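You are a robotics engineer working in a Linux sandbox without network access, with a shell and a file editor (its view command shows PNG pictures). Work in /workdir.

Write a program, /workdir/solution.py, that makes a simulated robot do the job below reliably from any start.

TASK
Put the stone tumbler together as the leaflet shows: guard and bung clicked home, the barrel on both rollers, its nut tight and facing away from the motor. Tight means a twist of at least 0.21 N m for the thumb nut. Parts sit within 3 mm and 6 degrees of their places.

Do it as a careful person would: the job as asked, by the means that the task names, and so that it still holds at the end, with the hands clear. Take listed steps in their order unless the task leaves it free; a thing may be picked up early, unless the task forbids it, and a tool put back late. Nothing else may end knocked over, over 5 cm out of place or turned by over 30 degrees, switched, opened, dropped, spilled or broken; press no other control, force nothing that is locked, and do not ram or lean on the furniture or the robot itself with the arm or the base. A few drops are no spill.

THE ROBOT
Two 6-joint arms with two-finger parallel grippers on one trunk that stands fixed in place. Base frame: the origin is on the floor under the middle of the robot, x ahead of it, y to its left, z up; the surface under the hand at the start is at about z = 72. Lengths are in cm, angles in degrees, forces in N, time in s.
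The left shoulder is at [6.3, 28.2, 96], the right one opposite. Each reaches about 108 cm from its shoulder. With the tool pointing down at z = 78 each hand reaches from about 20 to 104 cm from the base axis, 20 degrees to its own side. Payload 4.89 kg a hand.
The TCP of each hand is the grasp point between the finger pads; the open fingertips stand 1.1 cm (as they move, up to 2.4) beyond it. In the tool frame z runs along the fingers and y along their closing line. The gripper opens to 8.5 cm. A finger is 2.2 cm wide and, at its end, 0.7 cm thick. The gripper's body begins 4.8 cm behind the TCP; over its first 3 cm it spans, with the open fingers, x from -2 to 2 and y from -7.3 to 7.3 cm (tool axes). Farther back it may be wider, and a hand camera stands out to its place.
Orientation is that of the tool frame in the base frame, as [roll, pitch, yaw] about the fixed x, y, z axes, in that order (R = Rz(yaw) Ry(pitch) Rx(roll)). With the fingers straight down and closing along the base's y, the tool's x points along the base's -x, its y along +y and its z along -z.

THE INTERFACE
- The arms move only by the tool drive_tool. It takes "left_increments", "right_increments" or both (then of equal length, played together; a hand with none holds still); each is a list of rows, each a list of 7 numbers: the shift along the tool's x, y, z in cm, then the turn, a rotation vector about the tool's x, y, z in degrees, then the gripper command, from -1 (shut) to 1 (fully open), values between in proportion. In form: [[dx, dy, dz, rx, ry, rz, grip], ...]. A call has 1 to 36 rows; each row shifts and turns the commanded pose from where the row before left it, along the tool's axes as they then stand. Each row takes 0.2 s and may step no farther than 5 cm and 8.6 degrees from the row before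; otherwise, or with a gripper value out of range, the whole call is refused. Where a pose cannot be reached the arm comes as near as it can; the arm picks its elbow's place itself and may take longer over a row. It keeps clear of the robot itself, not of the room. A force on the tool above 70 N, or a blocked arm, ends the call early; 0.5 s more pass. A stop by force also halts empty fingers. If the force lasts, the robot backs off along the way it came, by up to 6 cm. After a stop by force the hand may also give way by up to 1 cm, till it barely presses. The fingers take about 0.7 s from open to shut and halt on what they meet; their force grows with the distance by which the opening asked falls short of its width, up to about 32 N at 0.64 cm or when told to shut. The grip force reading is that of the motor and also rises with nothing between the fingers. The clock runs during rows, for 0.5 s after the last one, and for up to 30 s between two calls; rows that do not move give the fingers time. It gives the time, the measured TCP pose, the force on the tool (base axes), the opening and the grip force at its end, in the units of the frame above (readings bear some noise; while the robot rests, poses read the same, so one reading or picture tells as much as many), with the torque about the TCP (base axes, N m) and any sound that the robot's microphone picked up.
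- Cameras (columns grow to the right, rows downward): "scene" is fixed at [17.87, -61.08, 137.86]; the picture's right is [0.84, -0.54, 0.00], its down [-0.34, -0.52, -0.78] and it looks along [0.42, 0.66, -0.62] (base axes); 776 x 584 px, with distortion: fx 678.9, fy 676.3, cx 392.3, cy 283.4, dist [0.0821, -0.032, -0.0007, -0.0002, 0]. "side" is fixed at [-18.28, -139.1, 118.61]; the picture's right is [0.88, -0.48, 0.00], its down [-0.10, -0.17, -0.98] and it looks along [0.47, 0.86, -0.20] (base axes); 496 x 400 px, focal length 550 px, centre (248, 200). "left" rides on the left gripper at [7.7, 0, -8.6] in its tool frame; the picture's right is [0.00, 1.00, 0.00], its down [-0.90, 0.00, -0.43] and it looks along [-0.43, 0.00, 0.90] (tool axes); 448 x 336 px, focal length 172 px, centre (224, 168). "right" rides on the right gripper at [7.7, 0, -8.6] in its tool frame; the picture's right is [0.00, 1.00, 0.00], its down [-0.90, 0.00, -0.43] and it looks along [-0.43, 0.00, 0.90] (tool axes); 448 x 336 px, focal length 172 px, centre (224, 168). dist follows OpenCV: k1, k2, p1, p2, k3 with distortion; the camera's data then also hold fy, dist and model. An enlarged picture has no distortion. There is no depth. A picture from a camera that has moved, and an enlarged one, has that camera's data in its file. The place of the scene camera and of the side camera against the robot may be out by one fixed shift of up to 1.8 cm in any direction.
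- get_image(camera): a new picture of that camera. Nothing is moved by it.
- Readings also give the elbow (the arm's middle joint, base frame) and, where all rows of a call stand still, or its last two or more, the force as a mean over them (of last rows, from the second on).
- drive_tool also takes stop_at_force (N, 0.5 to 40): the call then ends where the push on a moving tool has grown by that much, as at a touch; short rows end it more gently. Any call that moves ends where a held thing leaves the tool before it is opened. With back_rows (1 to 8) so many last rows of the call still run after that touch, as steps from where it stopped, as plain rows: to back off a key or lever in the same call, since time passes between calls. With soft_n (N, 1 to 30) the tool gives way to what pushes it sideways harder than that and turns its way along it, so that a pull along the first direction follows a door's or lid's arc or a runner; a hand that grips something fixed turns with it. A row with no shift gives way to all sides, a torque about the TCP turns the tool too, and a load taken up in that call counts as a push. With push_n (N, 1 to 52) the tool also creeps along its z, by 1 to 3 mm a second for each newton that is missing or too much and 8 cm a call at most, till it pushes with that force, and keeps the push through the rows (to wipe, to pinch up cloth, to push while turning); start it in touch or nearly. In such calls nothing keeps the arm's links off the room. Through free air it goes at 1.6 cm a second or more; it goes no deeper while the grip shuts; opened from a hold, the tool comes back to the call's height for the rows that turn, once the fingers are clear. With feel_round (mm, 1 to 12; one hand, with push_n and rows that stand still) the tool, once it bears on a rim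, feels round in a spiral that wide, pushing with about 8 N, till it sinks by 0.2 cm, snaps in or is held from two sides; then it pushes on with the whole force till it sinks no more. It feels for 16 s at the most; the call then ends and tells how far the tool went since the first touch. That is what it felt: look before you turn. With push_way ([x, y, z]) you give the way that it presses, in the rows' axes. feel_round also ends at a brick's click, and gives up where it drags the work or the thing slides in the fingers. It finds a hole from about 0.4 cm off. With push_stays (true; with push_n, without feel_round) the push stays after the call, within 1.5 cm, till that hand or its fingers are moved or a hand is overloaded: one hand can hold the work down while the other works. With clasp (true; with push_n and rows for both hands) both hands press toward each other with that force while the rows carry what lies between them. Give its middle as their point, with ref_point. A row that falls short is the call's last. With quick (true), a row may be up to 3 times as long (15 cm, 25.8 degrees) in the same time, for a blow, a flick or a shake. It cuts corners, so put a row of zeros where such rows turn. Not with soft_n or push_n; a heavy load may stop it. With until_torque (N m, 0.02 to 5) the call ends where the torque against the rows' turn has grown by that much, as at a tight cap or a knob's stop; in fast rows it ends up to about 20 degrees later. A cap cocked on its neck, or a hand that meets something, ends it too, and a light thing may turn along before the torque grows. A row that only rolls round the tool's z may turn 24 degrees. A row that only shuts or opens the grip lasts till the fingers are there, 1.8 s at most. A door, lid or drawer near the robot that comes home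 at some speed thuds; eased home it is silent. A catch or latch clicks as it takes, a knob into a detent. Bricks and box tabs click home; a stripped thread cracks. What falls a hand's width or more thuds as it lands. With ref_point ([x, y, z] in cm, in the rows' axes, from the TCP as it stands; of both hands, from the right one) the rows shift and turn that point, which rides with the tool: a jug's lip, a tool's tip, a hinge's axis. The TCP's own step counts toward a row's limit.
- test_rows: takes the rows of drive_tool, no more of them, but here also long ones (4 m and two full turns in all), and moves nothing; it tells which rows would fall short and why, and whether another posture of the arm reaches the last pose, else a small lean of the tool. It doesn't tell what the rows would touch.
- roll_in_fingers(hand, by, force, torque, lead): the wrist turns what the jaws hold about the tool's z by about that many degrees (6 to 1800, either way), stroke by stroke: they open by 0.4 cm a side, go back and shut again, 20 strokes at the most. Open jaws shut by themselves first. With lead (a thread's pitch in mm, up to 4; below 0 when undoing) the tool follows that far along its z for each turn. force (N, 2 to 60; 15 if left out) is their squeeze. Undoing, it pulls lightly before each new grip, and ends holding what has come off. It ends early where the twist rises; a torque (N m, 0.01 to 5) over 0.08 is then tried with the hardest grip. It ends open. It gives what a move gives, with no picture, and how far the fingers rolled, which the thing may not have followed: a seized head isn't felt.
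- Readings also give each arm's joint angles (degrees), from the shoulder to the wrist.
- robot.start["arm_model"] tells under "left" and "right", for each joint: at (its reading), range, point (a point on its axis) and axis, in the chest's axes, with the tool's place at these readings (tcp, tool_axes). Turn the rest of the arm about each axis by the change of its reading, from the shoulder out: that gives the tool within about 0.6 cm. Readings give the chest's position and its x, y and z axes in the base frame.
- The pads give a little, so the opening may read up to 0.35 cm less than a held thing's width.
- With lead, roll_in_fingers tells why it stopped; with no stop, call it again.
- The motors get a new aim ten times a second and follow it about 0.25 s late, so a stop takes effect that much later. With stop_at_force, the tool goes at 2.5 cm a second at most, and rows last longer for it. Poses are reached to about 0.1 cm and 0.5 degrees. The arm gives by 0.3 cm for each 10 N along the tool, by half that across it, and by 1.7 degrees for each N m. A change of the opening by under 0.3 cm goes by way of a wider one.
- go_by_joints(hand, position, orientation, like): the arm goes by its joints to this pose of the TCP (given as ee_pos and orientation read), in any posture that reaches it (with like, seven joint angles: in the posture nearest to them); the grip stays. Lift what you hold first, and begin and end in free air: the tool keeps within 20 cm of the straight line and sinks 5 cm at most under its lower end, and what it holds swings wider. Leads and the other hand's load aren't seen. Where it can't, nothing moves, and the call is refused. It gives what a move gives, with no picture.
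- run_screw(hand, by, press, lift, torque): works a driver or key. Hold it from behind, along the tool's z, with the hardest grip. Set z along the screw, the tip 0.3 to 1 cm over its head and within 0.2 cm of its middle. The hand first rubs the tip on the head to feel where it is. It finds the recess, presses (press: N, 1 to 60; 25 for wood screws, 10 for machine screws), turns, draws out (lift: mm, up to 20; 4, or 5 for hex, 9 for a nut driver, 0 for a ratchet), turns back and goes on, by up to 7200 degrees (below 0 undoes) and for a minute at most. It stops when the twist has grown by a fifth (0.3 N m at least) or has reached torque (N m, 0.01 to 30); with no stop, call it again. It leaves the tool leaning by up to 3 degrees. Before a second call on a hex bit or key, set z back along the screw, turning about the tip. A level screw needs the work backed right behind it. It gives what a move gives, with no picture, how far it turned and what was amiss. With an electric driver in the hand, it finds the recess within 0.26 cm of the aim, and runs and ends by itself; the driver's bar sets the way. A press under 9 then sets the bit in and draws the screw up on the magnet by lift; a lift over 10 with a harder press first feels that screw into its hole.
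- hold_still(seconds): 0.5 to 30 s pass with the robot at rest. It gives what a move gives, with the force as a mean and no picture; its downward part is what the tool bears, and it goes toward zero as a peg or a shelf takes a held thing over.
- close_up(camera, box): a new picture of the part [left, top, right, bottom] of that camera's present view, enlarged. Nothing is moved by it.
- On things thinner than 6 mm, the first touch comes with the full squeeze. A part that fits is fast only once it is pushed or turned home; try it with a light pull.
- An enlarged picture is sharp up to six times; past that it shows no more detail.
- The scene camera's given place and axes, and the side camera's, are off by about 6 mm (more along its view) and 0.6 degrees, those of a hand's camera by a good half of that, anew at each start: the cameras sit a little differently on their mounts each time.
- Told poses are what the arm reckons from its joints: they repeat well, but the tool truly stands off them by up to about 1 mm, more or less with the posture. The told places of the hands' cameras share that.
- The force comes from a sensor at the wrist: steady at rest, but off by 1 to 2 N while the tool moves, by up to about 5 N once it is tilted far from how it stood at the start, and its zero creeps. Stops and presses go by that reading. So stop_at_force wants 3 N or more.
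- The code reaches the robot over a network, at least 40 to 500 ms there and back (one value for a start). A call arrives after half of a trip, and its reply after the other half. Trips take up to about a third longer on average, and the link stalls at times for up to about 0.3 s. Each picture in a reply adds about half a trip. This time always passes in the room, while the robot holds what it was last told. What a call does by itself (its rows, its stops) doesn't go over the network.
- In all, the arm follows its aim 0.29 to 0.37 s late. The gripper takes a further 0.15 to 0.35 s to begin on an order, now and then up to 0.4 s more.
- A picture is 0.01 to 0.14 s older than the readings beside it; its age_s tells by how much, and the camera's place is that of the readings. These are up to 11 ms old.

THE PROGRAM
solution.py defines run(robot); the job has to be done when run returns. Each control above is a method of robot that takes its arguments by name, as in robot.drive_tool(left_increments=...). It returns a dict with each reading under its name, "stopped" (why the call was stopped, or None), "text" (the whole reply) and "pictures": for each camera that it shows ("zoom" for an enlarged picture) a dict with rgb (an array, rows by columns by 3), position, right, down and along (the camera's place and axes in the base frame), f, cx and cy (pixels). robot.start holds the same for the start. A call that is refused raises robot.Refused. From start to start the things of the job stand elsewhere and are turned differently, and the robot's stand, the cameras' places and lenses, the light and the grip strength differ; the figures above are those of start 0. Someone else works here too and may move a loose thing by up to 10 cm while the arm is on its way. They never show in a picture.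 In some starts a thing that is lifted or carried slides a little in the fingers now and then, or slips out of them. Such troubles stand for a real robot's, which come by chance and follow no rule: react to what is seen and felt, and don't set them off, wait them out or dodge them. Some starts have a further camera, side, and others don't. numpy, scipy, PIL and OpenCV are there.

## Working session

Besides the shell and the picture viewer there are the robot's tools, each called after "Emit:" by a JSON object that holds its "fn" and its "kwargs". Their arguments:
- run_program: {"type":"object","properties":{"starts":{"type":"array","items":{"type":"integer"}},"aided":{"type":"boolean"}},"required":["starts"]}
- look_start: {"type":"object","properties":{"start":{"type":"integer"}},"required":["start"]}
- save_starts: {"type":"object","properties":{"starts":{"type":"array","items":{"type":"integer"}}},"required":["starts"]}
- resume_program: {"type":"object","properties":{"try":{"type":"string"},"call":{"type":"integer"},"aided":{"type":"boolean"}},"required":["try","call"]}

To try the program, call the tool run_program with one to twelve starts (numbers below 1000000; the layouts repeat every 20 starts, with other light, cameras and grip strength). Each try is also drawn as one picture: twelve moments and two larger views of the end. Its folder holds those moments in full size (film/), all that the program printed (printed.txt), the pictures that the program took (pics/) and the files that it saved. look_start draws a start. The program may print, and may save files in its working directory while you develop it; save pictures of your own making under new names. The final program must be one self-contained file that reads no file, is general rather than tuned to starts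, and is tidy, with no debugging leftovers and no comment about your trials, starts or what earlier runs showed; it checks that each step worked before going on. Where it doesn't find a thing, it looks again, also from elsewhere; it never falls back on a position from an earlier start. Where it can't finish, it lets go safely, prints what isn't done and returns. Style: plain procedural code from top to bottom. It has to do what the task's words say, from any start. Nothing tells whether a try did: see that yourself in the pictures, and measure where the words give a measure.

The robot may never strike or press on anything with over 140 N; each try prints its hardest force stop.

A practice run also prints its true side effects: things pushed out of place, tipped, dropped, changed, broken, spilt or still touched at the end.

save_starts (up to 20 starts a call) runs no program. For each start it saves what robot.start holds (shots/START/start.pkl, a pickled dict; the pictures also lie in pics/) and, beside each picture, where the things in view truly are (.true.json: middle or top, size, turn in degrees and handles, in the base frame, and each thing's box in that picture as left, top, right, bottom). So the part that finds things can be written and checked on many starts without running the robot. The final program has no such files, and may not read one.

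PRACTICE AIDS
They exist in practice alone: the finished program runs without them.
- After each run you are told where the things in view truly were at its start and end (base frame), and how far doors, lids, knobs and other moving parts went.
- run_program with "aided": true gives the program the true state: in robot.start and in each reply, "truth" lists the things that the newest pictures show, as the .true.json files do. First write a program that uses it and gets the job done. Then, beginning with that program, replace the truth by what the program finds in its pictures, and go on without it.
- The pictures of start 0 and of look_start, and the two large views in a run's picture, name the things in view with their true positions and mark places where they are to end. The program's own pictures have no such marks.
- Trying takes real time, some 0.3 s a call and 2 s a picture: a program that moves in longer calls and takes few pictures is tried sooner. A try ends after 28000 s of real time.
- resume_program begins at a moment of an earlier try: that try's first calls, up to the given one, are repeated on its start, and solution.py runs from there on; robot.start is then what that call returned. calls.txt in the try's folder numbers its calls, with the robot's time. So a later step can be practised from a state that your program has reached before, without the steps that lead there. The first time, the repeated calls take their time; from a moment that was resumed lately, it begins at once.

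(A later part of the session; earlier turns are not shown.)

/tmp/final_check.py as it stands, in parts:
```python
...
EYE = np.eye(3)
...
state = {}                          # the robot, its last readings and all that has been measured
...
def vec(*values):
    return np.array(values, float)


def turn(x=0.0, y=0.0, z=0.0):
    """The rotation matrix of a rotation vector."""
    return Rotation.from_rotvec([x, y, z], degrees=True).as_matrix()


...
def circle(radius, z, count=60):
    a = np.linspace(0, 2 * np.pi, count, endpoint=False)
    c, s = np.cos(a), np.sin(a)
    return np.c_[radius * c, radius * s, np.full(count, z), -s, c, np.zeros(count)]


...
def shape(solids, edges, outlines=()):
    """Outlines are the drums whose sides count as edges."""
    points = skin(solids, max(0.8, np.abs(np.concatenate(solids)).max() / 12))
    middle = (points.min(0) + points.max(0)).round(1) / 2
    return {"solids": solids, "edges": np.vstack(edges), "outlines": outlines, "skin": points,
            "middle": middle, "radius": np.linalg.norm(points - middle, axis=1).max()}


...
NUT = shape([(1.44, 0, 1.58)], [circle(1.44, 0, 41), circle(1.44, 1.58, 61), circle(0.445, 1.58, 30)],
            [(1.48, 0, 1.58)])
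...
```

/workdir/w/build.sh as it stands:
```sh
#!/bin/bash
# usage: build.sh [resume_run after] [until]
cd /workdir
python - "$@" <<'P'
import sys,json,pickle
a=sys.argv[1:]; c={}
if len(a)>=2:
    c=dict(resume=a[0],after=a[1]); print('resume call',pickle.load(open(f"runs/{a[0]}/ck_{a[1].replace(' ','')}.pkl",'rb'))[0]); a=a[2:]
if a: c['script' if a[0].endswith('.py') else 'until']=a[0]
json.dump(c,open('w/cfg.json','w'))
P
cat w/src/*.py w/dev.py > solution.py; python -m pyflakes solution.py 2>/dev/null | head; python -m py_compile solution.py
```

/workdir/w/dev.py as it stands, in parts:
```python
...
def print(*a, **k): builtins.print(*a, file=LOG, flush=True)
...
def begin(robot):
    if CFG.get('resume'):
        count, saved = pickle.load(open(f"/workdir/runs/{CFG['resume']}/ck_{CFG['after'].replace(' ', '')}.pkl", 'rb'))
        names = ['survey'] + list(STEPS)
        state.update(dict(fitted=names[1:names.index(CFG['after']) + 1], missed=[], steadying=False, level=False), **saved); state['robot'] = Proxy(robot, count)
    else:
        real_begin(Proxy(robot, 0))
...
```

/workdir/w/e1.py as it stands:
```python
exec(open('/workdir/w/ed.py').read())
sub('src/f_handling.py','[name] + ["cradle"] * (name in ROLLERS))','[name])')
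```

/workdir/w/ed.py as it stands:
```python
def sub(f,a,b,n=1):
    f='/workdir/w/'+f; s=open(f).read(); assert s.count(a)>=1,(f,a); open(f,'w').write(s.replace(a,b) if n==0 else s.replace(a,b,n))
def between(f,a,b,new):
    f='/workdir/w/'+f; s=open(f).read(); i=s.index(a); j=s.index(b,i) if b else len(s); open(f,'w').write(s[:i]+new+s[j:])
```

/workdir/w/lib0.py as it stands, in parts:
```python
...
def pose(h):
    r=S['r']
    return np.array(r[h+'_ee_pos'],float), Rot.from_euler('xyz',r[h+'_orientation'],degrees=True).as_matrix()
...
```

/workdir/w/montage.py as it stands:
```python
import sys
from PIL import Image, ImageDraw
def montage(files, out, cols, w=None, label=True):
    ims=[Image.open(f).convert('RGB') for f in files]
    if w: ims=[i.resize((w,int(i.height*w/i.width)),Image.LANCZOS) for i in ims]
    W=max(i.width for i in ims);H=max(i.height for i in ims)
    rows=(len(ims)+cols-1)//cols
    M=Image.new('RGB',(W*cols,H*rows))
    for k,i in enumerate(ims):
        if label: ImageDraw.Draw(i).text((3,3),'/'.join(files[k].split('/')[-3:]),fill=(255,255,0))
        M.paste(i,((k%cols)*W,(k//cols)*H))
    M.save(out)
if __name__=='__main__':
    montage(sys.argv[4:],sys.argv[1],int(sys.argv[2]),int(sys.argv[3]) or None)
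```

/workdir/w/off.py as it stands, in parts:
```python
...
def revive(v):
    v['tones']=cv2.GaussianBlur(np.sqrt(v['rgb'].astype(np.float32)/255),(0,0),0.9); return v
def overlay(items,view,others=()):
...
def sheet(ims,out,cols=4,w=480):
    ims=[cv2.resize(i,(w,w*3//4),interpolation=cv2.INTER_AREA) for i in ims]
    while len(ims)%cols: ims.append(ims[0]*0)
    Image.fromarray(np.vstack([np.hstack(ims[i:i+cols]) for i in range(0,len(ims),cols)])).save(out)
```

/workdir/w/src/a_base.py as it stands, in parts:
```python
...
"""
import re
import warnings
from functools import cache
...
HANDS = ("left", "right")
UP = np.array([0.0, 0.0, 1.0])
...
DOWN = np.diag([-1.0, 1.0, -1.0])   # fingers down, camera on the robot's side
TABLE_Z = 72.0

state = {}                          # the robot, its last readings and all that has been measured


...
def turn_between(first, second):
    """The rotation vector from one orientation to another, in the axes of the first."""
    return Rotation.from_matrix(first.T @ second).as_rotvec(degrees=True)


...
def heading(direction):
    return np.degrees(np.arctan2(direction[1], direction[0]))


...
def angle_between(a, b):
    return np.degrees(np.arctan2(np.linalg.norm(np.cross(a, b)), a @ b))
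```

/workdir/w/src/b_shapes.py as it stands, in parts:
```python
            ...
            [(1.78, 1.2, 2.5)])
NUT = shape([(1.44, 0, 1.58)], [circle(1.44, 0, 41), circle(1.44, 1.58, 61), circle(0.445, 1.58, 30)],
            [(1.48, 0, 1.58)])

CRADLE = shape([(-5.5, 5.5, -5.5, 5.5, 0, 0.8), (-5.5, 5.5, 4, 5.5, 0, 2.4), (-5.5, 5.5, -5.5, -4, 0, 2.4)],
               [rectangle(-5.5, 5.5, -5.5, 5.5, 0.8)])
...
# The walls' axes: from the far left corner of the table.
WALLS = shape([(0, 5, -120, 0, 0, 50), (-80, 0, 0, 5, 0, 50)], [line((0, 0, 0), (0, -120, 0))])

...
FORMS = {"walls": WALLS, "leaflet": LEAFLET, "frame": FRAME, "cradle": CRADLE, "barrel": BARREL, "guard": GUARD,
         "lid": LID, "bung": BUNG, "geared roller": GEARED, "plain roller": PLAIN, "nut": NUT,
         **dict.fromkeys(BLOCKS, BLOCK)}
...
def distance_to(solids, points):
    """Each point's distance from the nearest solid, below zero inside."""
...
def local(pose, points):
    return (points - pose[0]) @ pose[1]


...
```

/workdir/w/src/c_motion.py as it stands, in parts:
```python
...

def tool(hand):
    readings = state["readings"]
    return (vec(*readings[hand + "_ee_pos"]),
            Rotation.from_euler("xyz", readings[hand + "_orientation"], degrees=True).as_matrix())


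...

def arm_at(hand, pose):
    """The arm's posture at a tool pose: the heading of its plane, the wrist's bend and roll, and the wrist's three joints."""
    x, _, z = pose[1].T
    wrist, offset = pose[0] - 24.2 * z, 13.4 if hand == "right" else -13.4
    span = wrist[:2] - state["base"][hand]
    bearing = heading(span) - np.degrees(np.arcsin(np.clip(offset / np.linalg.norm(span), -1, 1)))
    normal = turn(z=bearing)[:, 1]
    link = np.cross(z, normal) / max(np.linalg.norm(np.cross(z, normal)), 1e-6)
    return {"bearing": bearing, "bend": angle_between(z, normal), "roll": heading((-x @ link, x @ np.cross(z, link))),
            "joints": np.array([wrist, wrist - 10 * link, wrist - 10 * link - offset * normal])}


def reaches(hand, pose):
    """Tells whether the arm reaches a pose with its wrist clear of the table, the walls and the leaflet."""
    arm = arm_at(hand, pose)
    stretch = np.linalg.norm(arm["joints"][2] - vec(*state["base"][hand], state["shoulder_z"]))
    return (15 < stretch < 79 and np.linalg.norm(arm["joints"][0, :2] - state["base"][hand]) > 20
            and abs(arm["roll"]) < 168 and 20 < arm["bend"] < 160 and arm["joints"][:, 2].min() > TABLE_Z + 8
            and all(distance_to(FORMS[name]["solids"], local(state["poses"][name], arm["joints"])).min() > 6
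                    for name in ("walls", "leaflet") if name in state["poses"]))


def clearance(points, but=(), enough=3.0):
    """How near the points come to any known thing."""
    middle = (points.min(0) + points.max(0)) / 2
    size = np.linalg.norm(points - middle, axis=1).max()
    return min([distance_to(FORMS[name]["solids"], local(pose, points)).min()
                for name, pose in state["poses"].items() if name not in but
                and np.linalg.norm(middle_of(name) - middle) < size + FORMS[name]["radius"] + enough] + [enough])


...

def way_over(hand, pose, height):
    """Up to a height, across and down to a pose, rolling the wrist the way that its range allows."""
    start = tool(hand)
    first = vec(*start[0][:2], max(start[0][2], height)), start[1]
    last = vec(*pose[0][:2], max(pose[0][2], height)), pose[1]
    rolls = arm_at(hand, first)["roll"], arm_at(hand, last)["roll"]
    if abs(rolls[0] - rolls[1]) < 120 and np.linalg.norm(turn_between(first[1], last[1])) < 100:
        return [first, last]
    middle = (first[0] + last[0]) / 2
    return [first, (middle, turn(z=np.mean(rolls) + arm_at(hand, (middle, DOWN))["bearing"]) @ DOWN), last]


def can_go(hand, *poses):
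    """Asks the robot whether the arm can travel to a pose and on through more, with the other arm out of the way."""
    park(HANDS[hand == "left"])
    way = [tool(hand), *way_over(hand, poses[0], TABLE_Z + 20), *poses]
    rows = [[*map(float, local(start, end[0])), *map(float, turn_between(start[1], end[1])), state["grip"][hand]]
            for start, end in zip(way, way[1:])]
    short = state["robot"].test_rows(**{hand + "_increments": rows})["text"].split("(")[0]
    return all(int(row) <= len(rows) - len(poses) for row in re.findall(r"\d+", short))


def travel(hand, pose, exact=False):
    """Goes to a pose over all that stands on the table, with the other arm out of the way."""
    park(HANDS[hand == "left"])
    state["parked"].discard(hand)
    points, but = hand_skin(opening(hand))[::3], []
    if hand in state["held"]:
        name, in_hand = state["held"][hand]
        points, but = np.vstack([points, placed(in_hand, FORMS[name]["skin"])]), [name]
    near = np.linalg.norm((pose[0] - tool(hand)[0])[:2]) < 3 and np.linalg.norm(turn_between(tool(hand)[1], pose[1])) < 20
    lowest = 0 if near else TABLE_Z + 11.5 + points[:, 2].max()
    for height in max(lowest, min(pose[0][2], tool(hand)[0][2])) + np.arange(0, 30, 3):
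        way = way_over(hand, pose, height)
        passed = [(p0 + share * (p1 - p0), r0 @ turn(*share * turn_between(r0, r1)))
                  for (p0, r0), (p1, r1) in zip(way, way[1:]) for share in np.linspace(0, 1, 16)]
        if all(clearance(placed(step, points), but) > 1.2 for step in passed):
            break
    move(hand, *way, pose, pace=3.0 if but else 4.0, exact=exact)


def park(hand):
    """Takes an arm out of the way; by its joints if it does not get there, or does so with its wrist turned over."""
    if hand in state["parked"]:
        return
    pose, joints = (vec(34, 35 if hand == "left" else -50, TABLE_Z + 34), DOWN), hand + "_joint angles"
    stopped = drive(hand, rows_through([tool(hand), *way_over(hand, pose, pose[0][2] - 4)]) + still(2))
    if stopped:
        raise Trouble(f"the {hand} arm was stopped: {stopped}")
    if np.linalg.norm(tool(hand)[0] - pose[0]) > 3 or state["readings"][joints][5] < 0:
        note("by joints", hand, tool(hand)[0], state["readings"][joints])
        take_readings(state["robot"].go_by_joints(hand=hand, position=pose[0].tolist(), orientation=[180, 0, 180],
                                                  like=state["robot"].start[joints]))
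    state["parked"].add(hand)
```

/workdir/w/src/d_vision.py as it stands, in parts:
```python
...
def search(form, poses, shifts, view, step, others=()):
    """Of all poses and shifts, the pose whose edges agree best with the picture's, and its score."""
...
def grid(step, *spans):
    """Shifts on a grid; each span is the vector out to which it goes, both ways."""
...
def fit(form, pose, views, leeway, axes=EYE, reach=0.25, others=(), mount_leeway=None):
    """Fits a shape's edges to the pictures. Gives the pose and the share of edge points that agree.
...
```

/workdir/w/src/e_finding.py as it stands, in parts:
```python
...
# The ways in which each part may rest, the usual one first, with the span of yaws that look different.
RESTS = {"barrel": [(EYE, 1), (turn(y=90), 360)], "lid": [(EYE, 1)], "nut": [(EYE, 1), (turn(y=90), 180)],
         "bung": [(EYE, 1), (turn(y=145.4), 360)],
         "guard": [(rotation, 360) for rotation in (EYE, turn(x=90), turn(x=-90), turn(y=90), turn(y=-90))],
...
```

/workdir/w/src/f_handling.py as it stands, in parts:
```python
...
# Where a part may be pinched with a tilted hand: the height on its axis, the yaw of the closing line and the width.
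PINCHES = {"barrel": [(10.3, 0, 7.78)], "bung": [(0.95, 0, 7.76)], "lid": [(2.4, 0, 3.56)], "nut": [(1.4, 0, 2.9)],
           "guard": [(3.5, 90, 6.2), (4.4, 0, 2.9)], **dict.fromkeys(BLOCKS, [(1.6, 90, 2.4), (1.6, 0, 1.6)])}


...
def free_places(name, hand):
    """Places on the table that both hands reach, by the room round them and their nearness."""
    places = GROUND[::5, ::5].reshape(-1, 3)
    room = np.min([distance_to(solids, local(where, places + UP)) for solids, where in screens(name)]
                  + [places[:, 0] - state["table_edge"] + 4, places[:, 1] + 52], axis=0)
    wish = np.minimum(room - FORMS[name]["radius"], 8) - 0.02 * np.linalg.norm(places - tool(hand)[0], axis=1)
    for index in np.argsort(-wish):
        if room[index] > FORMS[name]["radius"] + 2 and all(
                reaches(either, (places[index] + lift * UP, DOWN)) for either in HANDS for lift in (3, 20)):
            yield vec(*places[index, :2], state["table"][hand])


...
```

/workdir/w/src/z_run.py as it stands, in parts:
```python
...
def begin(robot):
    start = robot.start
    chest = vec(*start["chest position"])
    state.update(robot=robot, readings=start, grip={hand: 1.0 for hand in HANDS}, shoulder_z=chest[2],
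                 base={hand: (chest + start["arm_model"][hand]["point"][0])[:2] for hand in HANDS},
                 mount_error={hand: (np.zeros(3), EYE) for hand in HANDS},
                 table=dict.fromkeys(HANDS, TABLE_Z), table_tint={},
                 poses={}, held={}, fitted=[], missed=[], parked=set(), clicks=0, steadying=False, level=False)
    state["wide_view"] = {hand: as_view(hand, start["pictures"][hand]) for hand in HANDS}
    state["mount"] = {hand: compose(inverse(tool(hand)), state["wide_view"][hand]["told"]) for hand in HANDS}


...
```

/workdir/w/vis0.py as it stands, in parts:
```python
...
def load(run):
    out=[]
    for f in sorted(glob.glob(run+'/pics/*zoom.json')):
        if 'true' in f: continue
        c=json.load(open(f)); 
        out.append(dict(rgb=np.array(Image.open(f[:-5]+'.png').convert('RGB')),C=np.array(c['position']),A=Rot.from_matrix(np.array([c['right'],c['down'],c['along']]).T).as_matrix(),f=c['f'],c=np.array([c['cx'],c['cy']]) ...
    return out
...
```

```bash
cd /workdir; sed -n '100,128p' runs/030_start66/calls.txt | cut -c1-200; echo; sed -n '236,252p' runs/030_start69/calls.txt | cut -c1-200
```

```text
100 186.9 s drive_tool
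101 187.0 s test_rows
102 191.4 s drive_tool
103 191.4 s close_up
104 197.3 s drive_tool
105 197.4 s test_rows
106 201.0 s drive_tool
107 201.0 s close_up
108 201.6 s test_rows
109 202.9 s drive_tool
110 204.1 s drive_tool
111 207.7 s drive_tool
112 207.7 s close_up
113 209.8 s drive_tool
114 209.8 s close_up
115 211.3 s drive_tool
116 212.5 s drive_tool
117 213.8 s drive_tool
118 217.4 s drive_tool
119 218.7 s drive_tool
120 220.1 s drive_tool
121 221.5 s drive_tool
122 222.8 s drive_tool
123 224.2 s drive_tool
124 225.3 s drive_tool
125 227.5 s drive_tool
126 227.6 s test_rows
127 235.6 s drive_tool
128 236.5 s drive_tool

236 491.9 s drive_tool
237 493.5 s drive_tool
238 494.9 s drive_tool
239 497.6 s drive_tool
240 497.9 s get_image
241 499.9 s drive_tool
242 501.3 s drive_tool
243 504.3 s drive_tool
244 506.3 s drive_tool
245 508.2 s drive_tool
246 509.6 s drive_tool
247 510.8 s drive_tool
248 513.7 s go_by_joints
249 515.3 s drive_tool
250 516.7 s drive_tool
```

```bash
cd /workdir; grep -h "test_rows:" runs/030_*/log.txt runs/029*/log.txt | cut -c1-130 | sort | uniq -c | sort -rn | head -30; grep -c test_rows runs/030_start6*/calls.txt; awk '/TOPPLED nut/,/RESULT nut/' runs/030_start66/log.txt | grep -v "hardest press" | cut -c1-200 | head -60
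```

```text
     14    test_rows: right hand would fall short: row 2, 3, 4 (row 2: the arm would meet the other arm; short by 9.8 cm and 2.0 deg
     12    test_rows: right hand would fall short: row 3, 4, 5 (row 3: the arm would meet the other arm; short by 10.1 cm and 10.0 d
     12    test_rows: right hand would fall short: row 2, 3, 4 (row 2: the arm would meet the other arm; short by 11.8 cm and 10.0 d
     10    test_rows: right hand would fall short: row 2, 3, 4 (row 2: the arm would meet the other arm; short by 9.6 cm and 2.0 deg
     10    test_rows: right hand would fall short: row 2, 3, 4 (row 2: the arm would meet the other arm; short by 11.0 cm and 8.0 de
      8    test_rows: right hand would fall short: row 3, 4, 5 (row 3: the arm would meet the other arm; short by 14.9 cm and 28.0 d
      8    test_rows: right hand would fall short: row 3, 4, 5 (row 3: the arm would meet the other arm; short by 13.5 cm and 8.0 de
      8    test_rows: right hand would fall short: row 3, 4, 5 (row 3: the arm would meet the other arm; short by 10.9 cm and 14.0 d
      8    test_rows: right hand would fall short: row 2, 3, 4 (row 2: the arm would meet the other arm; short by 12.7 cm and 13.0 d
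      6    test_rows: right hand would fall short: row 3, 4, 5 (row 3: the arm would meet the other arm; short by 12.7 cm and 20.0 d
      6    test_rows: right hand would fall short: row 3, 4, 5 (row 3: the arm would meet the other arm; short by 12.5 cm and 20.0 d
      6    test_rows: right hand would fall short: row 3, 4, 5 (row 3: the arm would meet the other arm; short by 11.8 cm and 17.0 d
      6    test_rows: right hand would fall short: row 3, 4, 5 (row 3: the arm would meet the other arm; short by 11.6 cm and 17.0 d
      6    test_rows: right hand would fall short: row 3, 4, 5 (row 3: the arm would meet the other arm; short by 10.3 cm and 11.0 d
      6    test_rows: right hand would fall short: row 2, 3, 4 (row 2: the arm would meet the other arm; short by 9.5 cm and 0.0 deg
      6    test_rows: right hand would fall short: row 2, 3, 4 (row 2: the arm would meet the other arm; short by 10.6 cm and 6.0 de
      6    test_rows: right hand would fall short: row 2, 3, 4 (row 2: the arm would meet the other arm; short by 10.5 cm and 5.0 de
      6    test_rows: right hand would fall short: row 2, 3, 4 (row 2: the arm would meet the other arm; short by 10.1 cm and 3.0 de
      4    test_rows: right hand would fall short: row 3, 4, 5 (row 3: the arm would meet the other arm; short by 15.9 cm and 22.0 d
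      4    test_rows: right hand would fall short: row 3, 4, 5 (row 3: the arm would meet the other arm; short by 13.4 cm and 8.0 de
      4    test_rows: right hand would fall short: row 3, 4, 5 (row 3: the arm would meet the other arm; short by 11.0 cm and 14.0 d
      4    test_rows: right hand would fall short: row 3, 4, 5 (row 3: the arm would meet the other arm; short by 10.6 cm and 11.0 d
      4    test_rows: right hand would fall short: row 3, 4, 5 (row 3: the arm would meet the other arm; short by 10.5 cm and 11.0 d
      4    test_rows: right hand would fall short: row 2, 3, 4 (row 2: the arm would meet the other arm; short by 9.9 cm and 3.0 deg
      4    test_rows: right hand would fall short: row 2, 3, 4 (row 2: the arm would meet the other arm; short by 9.6 cm and 0.0 deg
      4    test_rows: right hand would fall short: row 2, 3, 4 (row 2: the arm would meet the other arm; short by 15.9 cm and 0.0 de
      4    test_rows: right hand would fall short: row 2, 3, 4 (row 2: the arm would meet the other arm; short by 12.5 cm and 13.0 d
      2    test_rows: right hand would fall short: row 3, 4, 5 (row 3: the arm would meet the other arm; short by 9.9 cm and 9.0 deg
      2    test_rows: right hand would fall short: row 3, 4, 5 (row 3: the arm would meet the other arm; short by 16.2 cm and 31.0 d
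      2    test_rows: right hand would fall short: row 3, 4, 5 (row 3: the arm would meet the other arm; short by 15.2 cm and 29.0 d
runs/030_start66/calls.txt:136
runs/030_start67/calls.txt:376
runs/030_start68/calls.txt:120
runs/030_start69/calls.txt:42
TOPPLED nut {'y': 51.50054171748111} [([69.6, -26.5, 72.8], 180)]
[351] anyhow nut [ 69.71 -26.56  72.41] 1.21 [0.52 0.69 0.71 0.37 0.25 0.35]
[351]   second
[352]      TRUTH nut  off [-0.11  0.06  0.39] at [69.6, -26.5, 72.8] yaw 152.0 tilt 180 (believed 1)
[358] match nut [ 69.76 -26.49  71.61] -0.06 0.36 0.64
[369] anyhow nut [ 69.71 -26.58  72.44] 0.79 [0.5  0.73 0.73 0.29 0.29 0.25]
[369]   second
[375] match nut [ 69.72 -26.5   71.64] -0.14 0.38 0.68
[377] match nut [ 69.71 -26.45  71.64] -0.14 0.31 0.72
[387] gripped nut 3.00 2.90 34.30 15.30
[388]      TRUTH nut in hand off [ 0.02  0.07 -0.38] at [69.6, -26.4, 75.8] yaw 152.0 tilt 180 (believed 1)
[391] set down nut [ 0.06 -0.07 -0.41] 15.23 0
[405] anyhow nut [ 64.09 -22.1   72.44] 1.06 [0.51 0.69 0.69 0.24 0.26 0.31]
[405]   second
[411] match nut [ 64.13 -22.01  71.64] 0.01 0.38 0.66
[413] match nut [ 64.13 -21.98  71.64] 0.01 0.32 0.68
[423] gripped nut 3.00 2.90 34.70 1.06
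[427] set down nut [ 0.04 -0.04 -0.43] 0.08 0
[441] anyhow nut [ 64.01 -22.18  72.41] 1.07 [0.48 0.68 0.68 0.26 0.33 0.28]
[441]   second
[447] match nut [ 64.04 -22.09  71.61] -0.09 0.38 0.64
[458] anyhow nut [ 64.02 -22.18  72.39] 1.08 [0.44 0.7  0.7  0.32 0.29 0.29]
[458]   second
[465] match nut [ 64.04 -22.05  71.59] -0.16 0.39 0.72
[467] match nut [ 64.05 -22.03  71.59] -0.16 0.33 0.70
[477] gripped nut 3.00 2.90 34.30 1.08
[481] set down nut [-0.06  0.01 -0.44] 0.38 0
[495] anyhow nut [ 63.94 -22.09  72.38] 1.37 [0.5  0.67 0.68 0.37 0.27 0.32]
[495]   second
[502] match nut [ 63.97 -22.02  71.58] -0.29 0.37 0.68
[504] match nut [ 64.03 -21.97  71.59] -0.29 0.33 0.72
[514] gripped nut 3.00 2.90 34.20 1.37
[518] set down nut [-0.05 -0.01 -0.41] 0.10 0
[532] anyhow nut [ 63.87 -22.07  72.51] 1.04 [0.56 0.68 0.68 0.38 0.28 0.32]
[532]   second
[537] match nut [ 63.88 -22.    71.71] -0.09 0.34 0.67
[539] match nut [ 63.86 -22.    71.71] -0.09 0.30 0.67
[549] gripped nut 3.00 2.90 34.60 1.04
RESULT nut held again [([63.8, -22.0, 75.8], 180)] tool tilt 1 239 311
```

```bash
cd /workdir; cat w/ov.sh; cat w/off.py; ls runs/030_start66/ov | grep -E "^(351|358|377)"; w/ov.sh 030_start66 4 400 351 358 377
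```

```text
#!/bin/bash
# ov.sh run cols width prefix...
r=$1; c=$2; w=$3; shift 3; f=""; for p in "$@"; do f="$f $(ls /workdir/runs/$r/ov/$p*.jpg)"; done
python /workdir/w/montage.py /workdir/w/m1.png $c $w $f
import glob, pickle, sys
for _f in sorted(glob.glob('/workdir/w/src/*.py')): exec(compile(open(_f).read(),_f,'exec'))
from PIL import Image
np.set_printoptions(precision=3,suppress=True,linewidth=200)
def note(*a,**k): print(*a)
def revive(v):
    v['tones']=cv2.GaussianBlur(np.sqrt(v['rgb'].astype(np.float32)/255),(0,0),0.9); return v
def overlay(items,view,others=()):
    im=cv2.resize(view['rgb'],None,fx=1.5,fy=1.5,interpolation=cv2.INTER_CUBIC)
    for form,pose in items:
        pts,px,n=visible_edges(form,pose,view,others)
        if not len(px): continue
        off,cl=edge_offsets(view,px,n,4)
        for q,o,c in zip(px,off,cl):
            cv2.circle(im,tuple(np.round(((q+.5)*1.5-.5)*8).astype(int)),10,(0,255,0) if c>.3 and abs(o)<1.2 else (255,0,255),-1,cv2.LINE_AA,3)
    return im
def sheet(ims,out,cols=4,w=480):
    ims=[cv2.resize(i,(w,w*3//4),interpolation=cv2.INTER_AREA) for i in ims]
    while len(ims)%cols: ims.append(ims[0]*0)
    Image.fromarray(np.vstack([np.hstack(ims[i:i+cols]) for i in range(0,len(ims),cols)])).save(out)
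351_31.jpg
351_31.pkl
351_32.jpg
351_32.pkl
358_33.jpg
358_33.pkl
377_37.jpg
377_37.pkl
```

View /workdir/w/m1.png

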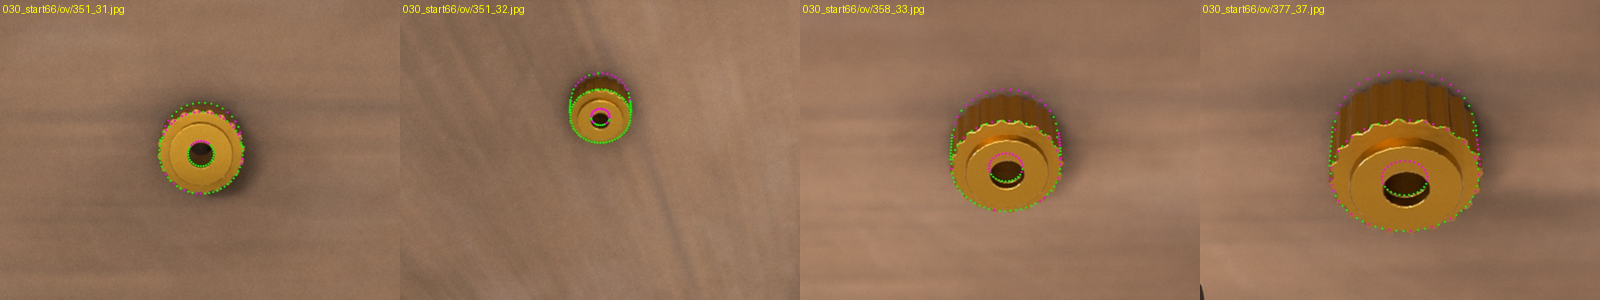

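```bash
cd /workdir; cat > /tmp/n.py <<'P'
exec(open('/workdir/w/off.py').read())
D=[pickle.load(open(f'/workdir/runs/030_start66/ov/{t}.pkl','rb')) for t in ('351_31','351_32','358_33','377_37')]
state.update(D[0]['state']); V=[revive(d['view']) for d in D]
print([v['hand'] for v in V], D[0]['pose'])
p=(vec(69.7,-26.5,73.65),turn(x=180))
for z0 in (.25,.3,.35,.4):
  for r in (1.0,1.05,1.1):
    N=shape([(1.44,z0,1.58),(r,0,z0)],[circle(1.44,z0,41),circle(1.44,1.58,61),circle(0.445,1.58,30),circle(r,0,36),circle(.445,0,24)],[(1.48,z0,1.58)])
    q,s=fit(N,p,V,[1,1,1,0,0,0]); print(z0,r,q[0],round(s,2))
P
python /tmp/n.py; ls runs/026_start48/ov | wc -l; grep -E "match nut|held nut|sight nut" runs/026_start4[89]/log.txt runs/026_start5[2-5]/log.txt | cut -c1-160
```

```text
['right', 'right', 'left', 'left'] (array([ 69.726, -26.551,  71.607]), array([[ 1.   ,  0.001, -0.016],
       [-0.001,  1.   , -0.013],
       [ 0.016,  0.013,  1.   ]]))
0.25 1.0 [ 69.714 -26.517  73.474] 0.59
0.25 1.05 [ 69.717 -26.508  73.481] 0.65
0.25 1.1 [ 69.718 -26.506  73.501] 0.65
0.3 1.0 [ 69.717 -26.515  73.495] 0.6
0.3 1.05 [ 69.716 -26.509  73.491] 0.64
0.3 1.1 [ 69.716 -26.51   73.514] 0.65
0.35 1.0 [ 69.719 -26.511  73.503] 0.61
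0.35 1.05 [ 69.716 -26.508  73.503] 0.64
0.35 1.1 [ 69.72  -26.505  73.524] 0.66
0.4 1.0 [ 69.715 -26.516  73.522] 0.59
0.4 1.05 [ 69.713 -26.512  73.52 ] 0.63
0.4 1.1 [ 69.718 -26.504  73.537] 0.65
178
runs/026_start48/log.txt:[70] match nut [ 85.06 -13.68  72.09] 0.00 0.38 0.81
runs/026_start48/log.txt:[526] match nut [ 85.05 -13.67  72.09] 0.00 0.43 0.82
runs/026_start48/log.txt:[528] match nut [ 85.06 -13.68  72.09] 0.00 0.39 0.85
runs/026_start48/log.txt:[557] held nut [0.02 0.07 0.06] [ 0. -0.  0.] 0.85
runs/026_start48/log.txt:[713] sight nut [ 0.   -0.06 -0.77] 0.95
runs/026_start49/log.txt:[71] match nut [67.24 -9.44 72.11] 0.00 0.39 0.85
runs/026_start49/log.txt:[576] match nut [67.22 -9.44 72.11] 0.00 0.38 0.85
runs/026_start49/log.txt:[578] match nut [67.21 -9.45 72.1 ] 0.00 0.35 0.88
runs/026_start49/log.txt:[607] held nut [-0.2  -0.06  0.12] [-0.   -0.03 -0.  ] 0.84
runs/026_start49/log.txt:[739] sight nut [ 0.04 -0.15 -0.67] 0.87
runs/026_start52/log.txt:[70] match nut [ 75.83 -26.23  72.12] 0.00 0.32 0.85
runs/026_start52/log.txt:[502] match nut [ 75.82 -26.21  72.12] 0.00 0.40 0.85
runs/026_start52/log.txt:[504] match nut [ 75.83 -26.21  72.12] 0.00 0.36 0.88
runs/026_start52/log.txt:[531] held nut [0.03 0.11 0.1 ] [ 0.    0.01 -0.  ] 0.85
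runs/026_start52/log.txt:[654] sight nut [-0.01 -0.06 -0.11] 0.92
runs/026_start53/log.txt:[66] match nut [42.62 -7.44 72.11] 0.00 0.35 0.82
runs/026_start53/log.txt:[498] match nut [42.61 -7.45 72.11] 0.00 0.44 0.82
runs/026_start53/log.txt:[500] match nut [42.59 -7.44 72.11] 0.00 0.37 0.77
runs/026_start53/log.txt:[529] held nut [-0.09 -0.13  0.19] [-0.    0.01  0.  ] 0.84
runs/026_start53/log.txt:[673] sight nut [ 0.02 -0.09 -0.56] 0.92
runs/026_start54/log.txt:[68] match nut [ 56.37 -18.09  72.14] 0.00 0.35 0.78
runs/026_start54/log.txt:[505] match nut [ 56.38 -18.14  72.14] 0.00 0.38 0.79
runs/026_start54/log.txt:[507] match nut [ 56.38 -18.13  72.14] 0.00 0.35 0.80
runs/026_start54/log.txt:[536] held nut [-0.03 -0.13  0.09] [-0. -0. -0.] 0.83
runs/026_start54/log.txt:[848] sight nut [-0.01 -0.08 -0.89] 0.96
runs/026_start55/log.txt:[67] match nut [ 61.65 -10.93  72.07] 0.00 0.37 0.84
runs/026_start55/log.txt:[509] match nut [ 61.65 -10.94  72.07] 0.00 0.40 0.82
runs/026_start55/log.txt:[511] match nut [ 61.61 -10.95  72.07] 0.00 0.35 0.82
runs/026_start55/log.txt:[534] held nut [-0.11 -0.05  0.13] [0.01 0.02 0.  ] 0.86
runs/026_start55/log.txt:[658] sight nut [ 0.04 -0.11 -0.39] 0.89
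```

```bash
cd /workdir; cat > /tmp/n.py <<'P'
exec(open('/workdir/w/off.py').read())
def load(pat):
    out=[]
    for f in sorted(glob.glob(pat)):
        d=pickle.load(open(f,'rb'))
        if d['items'][:2]==['match','nut']: revive(d['view']); out.append(d)
    return out
INV=load('/workdir/runs/030_start66/ov/[345]*.pkl')[:8]; UPR=load('/workdir/runs/026_start4[89]/ov/*.pkl')+load('/workdir/runs/026_start5[23]/ov/*.pkl')
print(len(INV),len(UPR))
def model(z0,r,top=1.58): return shape([(1.44,z0,top),(r,0,z0)],[circle(1.44,z0,41),circle(1.44,top,61),circle(0.445,top,30),circle(r,0,36),circle(.445,0,24)],[(1.48,z0,top)])
def sc(N,D,inv):
    o=[]
    for d in D:
        state.update(d['state']); c=d['pose'][0]
        p=(vec(*c[:2],72.08+1.58),turn(x=180)) if inv else (vec(*c[:2],72.08),EYE)
        p,_=search(N,[p],grid(.1,.5*EYE[0],.5*EYE[1]),d['view'],.1)
        o.append(fit(N,p,[d['view']],[1,1,.03,0,0,0])[1])
    return np.mean(o)
print('old',sc(NUT,UPR,0),sc(NUT,INV,0))
for z0 in (.2,.3,.4):
  for r in (1.0,1.05,1.1):
    N=model(z0,r); print(z0,r,'upright',round(sc(N,UPR,0),2),round(sc(N,UPR,1),2),'inverted',round(sc(N,INV,1),2),round(sc(N,INV,0),2))
N=model(.3,1.05); ims=[]
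for D,inv in ((INV[:4],1),(UPR[:4],0)):
  for d in D:
    state.update(d['state']); c=d['pose'][0]
    p=(vec(*c[:2],72.08+1.58),turn(x=180)) if inv else (vec(*c[:2],72.08),EYE)
    p,_=search(N,[p],grid(.1,.5*EYE[0],.5*EYE[1]),d['view'],.1)
    ims.append(overlay([(N,fit(N,p,[d['view']],[1,1,.03,0,0,0])[0])],d['view']))
sheet(ims,'/workdir/w/m1.png',4,400)
P
python /tmp/n.py
```

```text
8 12
old 0.8387392544068858 0.6702555226299235
0.2 1.0 upright 0.87 0.57 inverted 0.65 0.7
0.2 1.05 upright 0.87 0.57 inverted 0.75 0.7
0.2 1.1 upright 0.87 0.57 inverted 0.72 0.7
0.3 1.0 upright 0.87 0.53 inverted 0.69 0.74
0.3 1.05 upright 0.87 0.53 inverted 0.78 0.74
0.3 1.1 upright 0.87 0.53 inverted 0.77 0.74
0.4 1.0 upright 0.85 0.46 inverted 0.66 0.74
0.4 1.05 upright 0.85 0.46 inverted 0.73 0.74
0.4 1.1 upright 0.85 0.46 inverted 0.74 0.74
```

View /workdir/w/m1.png

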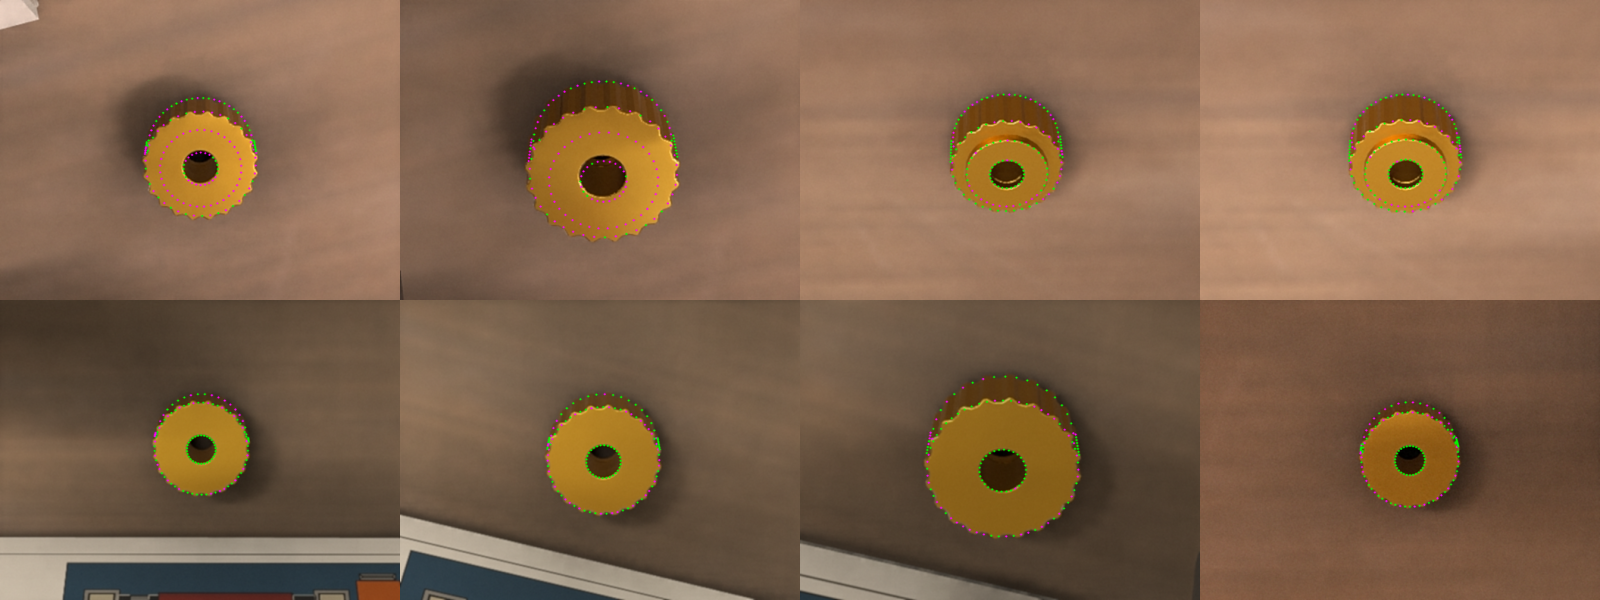

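```bash
cd /workdir; grep -h "test_rows:" runs/030_*/log.txt runs/029*/log.txt | sed -E 's/; short by.*//' | cut -c14-130 | sort | uniq -c | sort -rn | head -30
cat > /tmp/e.py <<'P'
exec(open('/workdir/w/ed.py').read())
between('src/b_shapes.py','NUT = shape','CRADLE =','''NUT = shape([(1.05, 0, 0.3), (1.44, 0.3, 1.58)],
            [circle(1.05, 0, 36), circle(0.445, 0, 24), circle(1.44, 0.3, 41), circle(1.44, 1.58, 61), circle(0.445, 1.58, 30)],
            [(1.48, 0.3, 1.58)])

''')
sub('src/b_shapes.py','[(0, 5, -120, 0, 0, 50), (-80, 0, 0, 5, 0, 50)]','[(0, 30, -120, 0, 0, 90), (-130, 0, 0, 30, 0, 90)]')
sub('src/e_finding.py','''RESTS = {"barrel": [(EYE, 1), (turn(y=90), 360)], "lid": [(EYE, 1)], "nut": [(EYE, 1), (turn(y=90), 180)],
         "bung": [(EYE, 1), (turn(y=145.4), 360)],''','''RESTS = {"barrel": [(EYE, 1), (turn(y=90), 360)], "lid": [(EYE, 1)], "bung": [(EYE, 1), (turn(y=145.4), 360)],
         "nut": [(EYE, 1), (turn(y=90), 360), (turn(y=180), 1)],''')
sub('src/f_handling.py','''"lid": [(2.4, 0, 3.56)], "nut": [(1.4, 0, 2.9)],
           "guard": [(3.5, 90, 6.2), (4.4, 0, 2.9)], **dict''','''"lid": [(2.4, 0, 3.56)],
           "nut": [(1.4, 0, 2.9), (0.6, 0, 2.9)], "guard": [(3.5, 90, 6.2), (4.4, 0, 2.9)],
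           **dict''')
sub('src/f_handling.py','places[:, 0] - state["table_edge"] + 4','places[:, 0] - max(state["table_edge"], 25)')
sub('src/a_base.py','TABLE_Z = 72.0\n','''TABLE_Z = 72.0
UPPER_ARM, FOREARM = 42.5, 39.2
PARKS = {"left": np.array([34, 35, TABLE_Z + 34]), "right": np.array([34, -50, TABLE_Z + 34])}
''')
between('src/c_motion.py','def arm_at(','def clearance(','''def arm_at(hand, pose):
    """The arm's posture at a tool pose: the heading of its plane, its stretch, the wrist's bend and roll, and its joints."""
    x, _, z = pose[1].T
    shoulder, wrist, offset = state["shoulder"][hand], pose[0] - 24.2 * z, 13.4 if hand == "right" else -13.4
    span = (wrist - shoulder)[:2]
    bearing = heading(span) - np.degrees(np.arcsin(np.clip(offset / np.linalg.norm(span), -1, 1)))
    normal = turn(z=bearing)[:, 1]
    link = np.cross(z, normal) / max(np.linalg.norm(np.cross(z, normal)), 1e-6)
    line_of_arm = wrist - 10 * link - offset * normal - shoulder
    stretch = np.linalg.norm(line_of_arm)
    rise = np.degrees(np.arccos(np.clip((UPPER_ARM ** 2 + stretch ** 2 - FOREARM ** 2) / (2 * UPPER_ARM * stretch), -1, 1)))
    elbow = shoulder + UPPER_ARM / stretch * turn(*-rise * normal) @ line_of_arm
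    return {"bearing": bearing, "stretch": stretch, "bend": angle_between(z, normal),
            "roll": heading((-x @ link, x @ np.cross(z, link))),
            "joints": np.array([wrist, wrist - 10 * link, shoulder + line_of_arm, elbow])}


def reaches(hand, pose):
    """Tells whether the arm reaches a pose, clear of the table, the walls, the leaflet and the other arm."""
    arm = arm_at(hand, pose)
    wrist = arm["joints"][0]
    return (15 < arm["stretch"] < 79 and abs(arm["roll"]) < 168 and 20 < arm["bend"] < 160
            and np.linalg.norm((wrist - state["shoulder"][hand])[:2]) > 20 and wrist[0] > 18
            and min(np.linalg.norm((point - PARKS[other_hand(hand)])[:2]) for point in (pose[0], wrist)) > 18
            and arm["joints"][:, 2].min() > TABLE_Z + 8
            and all((distance_to(FORMS[name]["solids"], local(state["poses"][name], arm["joints"])) > (6, 6, 6, 9)).all()
                    for name in ("walls", "leaflet") if name in state["poses"]))


''')
sub('src/c_motion.py','''def tool(hand):''','''def other_hand(hand):
    return HANDS[hand == "left"]


def tool(hand):''')
sub('src/c_motion.py','park(HANDS[hand == "left"])','park(other_hand(hand))',0)
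between('src/c_motion.py','def way_over(','def travel(','''def way_over(hand, pose, height):
    """Up to a height, across and down to a pose.

    Where the hand leans far or has far to turn, it crosses upright and rolls the way that the wrist's range allows.
    """
    first, last = ((vec(*end[0][:2], max(end[0][2], height)), end[1]) for end in (tool(hand), pose))
    rolls = arm_at(hand, first)["roll"], arm_at(hand, last)["roll"]
    shares = {share for share, end in ((0, first), (1, last)) if angle_between(end[1][:, 2], -UP) > 35}
    if shares or abs(rolls[0] - rolls[1]) > 120 or np.linalg.norm(turn_between(first[1], last[1])) > 100:
        shares |= {1 / 3, 2 / 3}
    way = [first]
    for share in sorted(shares):
        place = first[0] + share * (last[0] - first[0])
        way.append((place, turn(z=np.interp(share, (0, 1), rolls) + arm_at(hand, (place, DOWN))["bearing"]) @ DOWN))
    return way + [last]


def can_go(hand, *poses):
    """Asks the robot whether the arm can travel to a pose and on through more, with the other arm out of the way."""
    park(other_hand(hand))
    way = [tool(hand), *way_over(hand, poses[0], TABLE_Z + 20), *poses]
    rows = [[*map(float, local(start, end[0])), *map(float, turn_between(start[1], end[1])), state["grip"][hand]]
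            for start, end in zip(way, way[1:])]
    return "fall short" not in state["robot"].test_rows(**{hand + "_increments": rows})["text"]


''')
sub('src/c_motion.py','''    pose, joints = (vec(34, 35 if hand == "left" else -50, TABLE_Z + 34), DOWN), hand + "_joint angles"''','''    pose, joints = (PARKS[hand], DOWN), hand + "_joint angles"''')
sub('src/a_base.py','import re\n','')
sub('src/z_run.py','''grip={hand: 1.0 for hand in HANDS}, shoulder_z=chest[2],
                 base={hand: (chest + start["arm_model"][hand]["point"][0])[:2] for hand in HANDS},''','''grip=dict.fromkeys(HANDS, 1.0),
                 shoulder={hand: chest + vec(*start["arm_model"][hand]["point"][0][:2], 0) for hand in HANDS},''')
P
python /tmp/e.py; grep -n '"base"\|shoulder_z\|\bre\.' w/src/*.py w/dev.py
cat > /tmp/t.py <<'P'
exec(open('/workdir/w/off.py').read())
class R: pass
for s in (0,5):
    r=R(); r.start=pickle.load(open(f'/workdir/shots/{s}/start.pkl','rb')); begin(r)
    for h in HANDS: print(state['shoulder'][h], arm_at(h,tool(h)), r.start[h+'_elbow'])
P
python /tmp/t.py; python - <<'P'
import re
print(open('/workdir/runs/030_start69/log.txt').read().count('every row'))
P
grep -h "test_rows:" runs/030_*/log.txt | grep -v "fall short" | head -3
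```

```text
    126  right hand would fall short: row 2, 3, 4 (row 2: the arm would meet the other arm
    114  right hand would fall short: row 3, 4, 5 (row 3: the arm would meet the other arm
      1  left hand would fall short: row 4 (row 4: the arm would meet the robot's body
      1  left hand would fall short: row 3, 4 (row 3: the arm would meet the other arm
      1  left hand would fall short: row 2, 3 (row 2: the arm would meet the other arm
[ 6.   42.01 96.  ] {'bearing': np.float64(1.2398467499164383), 'stretch': np.float64(50.189700786198244), 'bend': np.float64(90.00000000000001), 'roll': np.float64(-1.1398467499164378), 'joints': array([[ 54.66 ,  29.66 , 128.34 ],
       [ 44.662,  29.444, 128.34 ],
       [ 44.372,  42.84 , 128.34 ],
       [  6.52 ,  42.021, 138.497]])} [6.51, 41.32, 138.48]
[  6.   -41.99  96.  ] {'bearing': np.float64(16.689938487911775), 'stretch': np.float64(57.68671523682195), 'bend': np.float64(89.90421270976549), 'roll': np.float64(-16.689962494397523), 'joints': array([[ 54.39 , -13.492, 132.67 ],
       [ 44.811, -16.364, 132.665],
       [ 48.66 , -29.2  , 132.665],
       [ 11.476, -40.348, 138.114]])} [11.33, -39.7, 138.11]
[ 6.01 41.99 96.  ] {'bearing': np.float64(-5.095786642173934), 'stretch': np.float64(50.22022642773128), 'bend': np.float64(90.00888210060494), 'roll': np.float64(5.095778921712332), 'joints': array([[ 50.382,  24.58 , 131.26 ],
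       [ 40.422,  25.468, 131.277],
       [ 41.612,  38.815, 131.277],
       [  3.218,  42.239, 138.407]])} [3.11, 41.61, 138.42]
[  6.01 -42.01  96.  ] {'bearing': np.float64(11.579606596686284), 'stretch': np.float64(61.28684344526532), 'bend': np.float64(89.98009809618361), 'roll': np.float64(-11.479589576423926), 'joints': array([[ 64.632, -16.32 , 127.46 ],
       [ 54.836, -18.327, 127.477],
       [ 57.526, -31.454, 127.477],
       [ 20.045, -39.134, 136.013]])} [19.91, -38.4, 136.0]
0
```

```bash
cd /workdir; for s in 66 67 68 69; do stat -c '%w %y' runs/030_start$s/log.txt; ls -l --time-style=full-iso runs/030_start$s/ck_survey.pkl | cut -c30-; done; w/build.sh; echo '{"drop":["block 1","block 3","geared roller","plain roller","guard","barrel","bung","lid","nut"]}' > w/cfg.json
```

```text
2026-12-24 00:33:06.032470545 +0000 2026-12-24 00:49:59.740513301 +0000
885 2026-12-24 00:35:56.959839841 +0000 runs/030_start66/ck_survey.pkl
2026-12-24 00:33:06.028470545 +0000 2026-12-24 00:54:19.546781782 +0000
022 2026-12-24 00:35:52.724613172 +0000 runs/030_start67/ck_survey.pkl
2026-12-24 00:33:06.032470545 +0000 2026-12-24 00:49:56.785120910 +0000
758 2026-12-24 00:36:03.196478017 +0000 runs/030_start68/ck_survey.pkl
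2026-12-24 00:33:06.180470551 +0000 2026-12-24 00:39:19.060486279 +0000
020 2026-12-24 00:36:03.829596075 +0000 runs/030_start69/ck_survey.pkl
```

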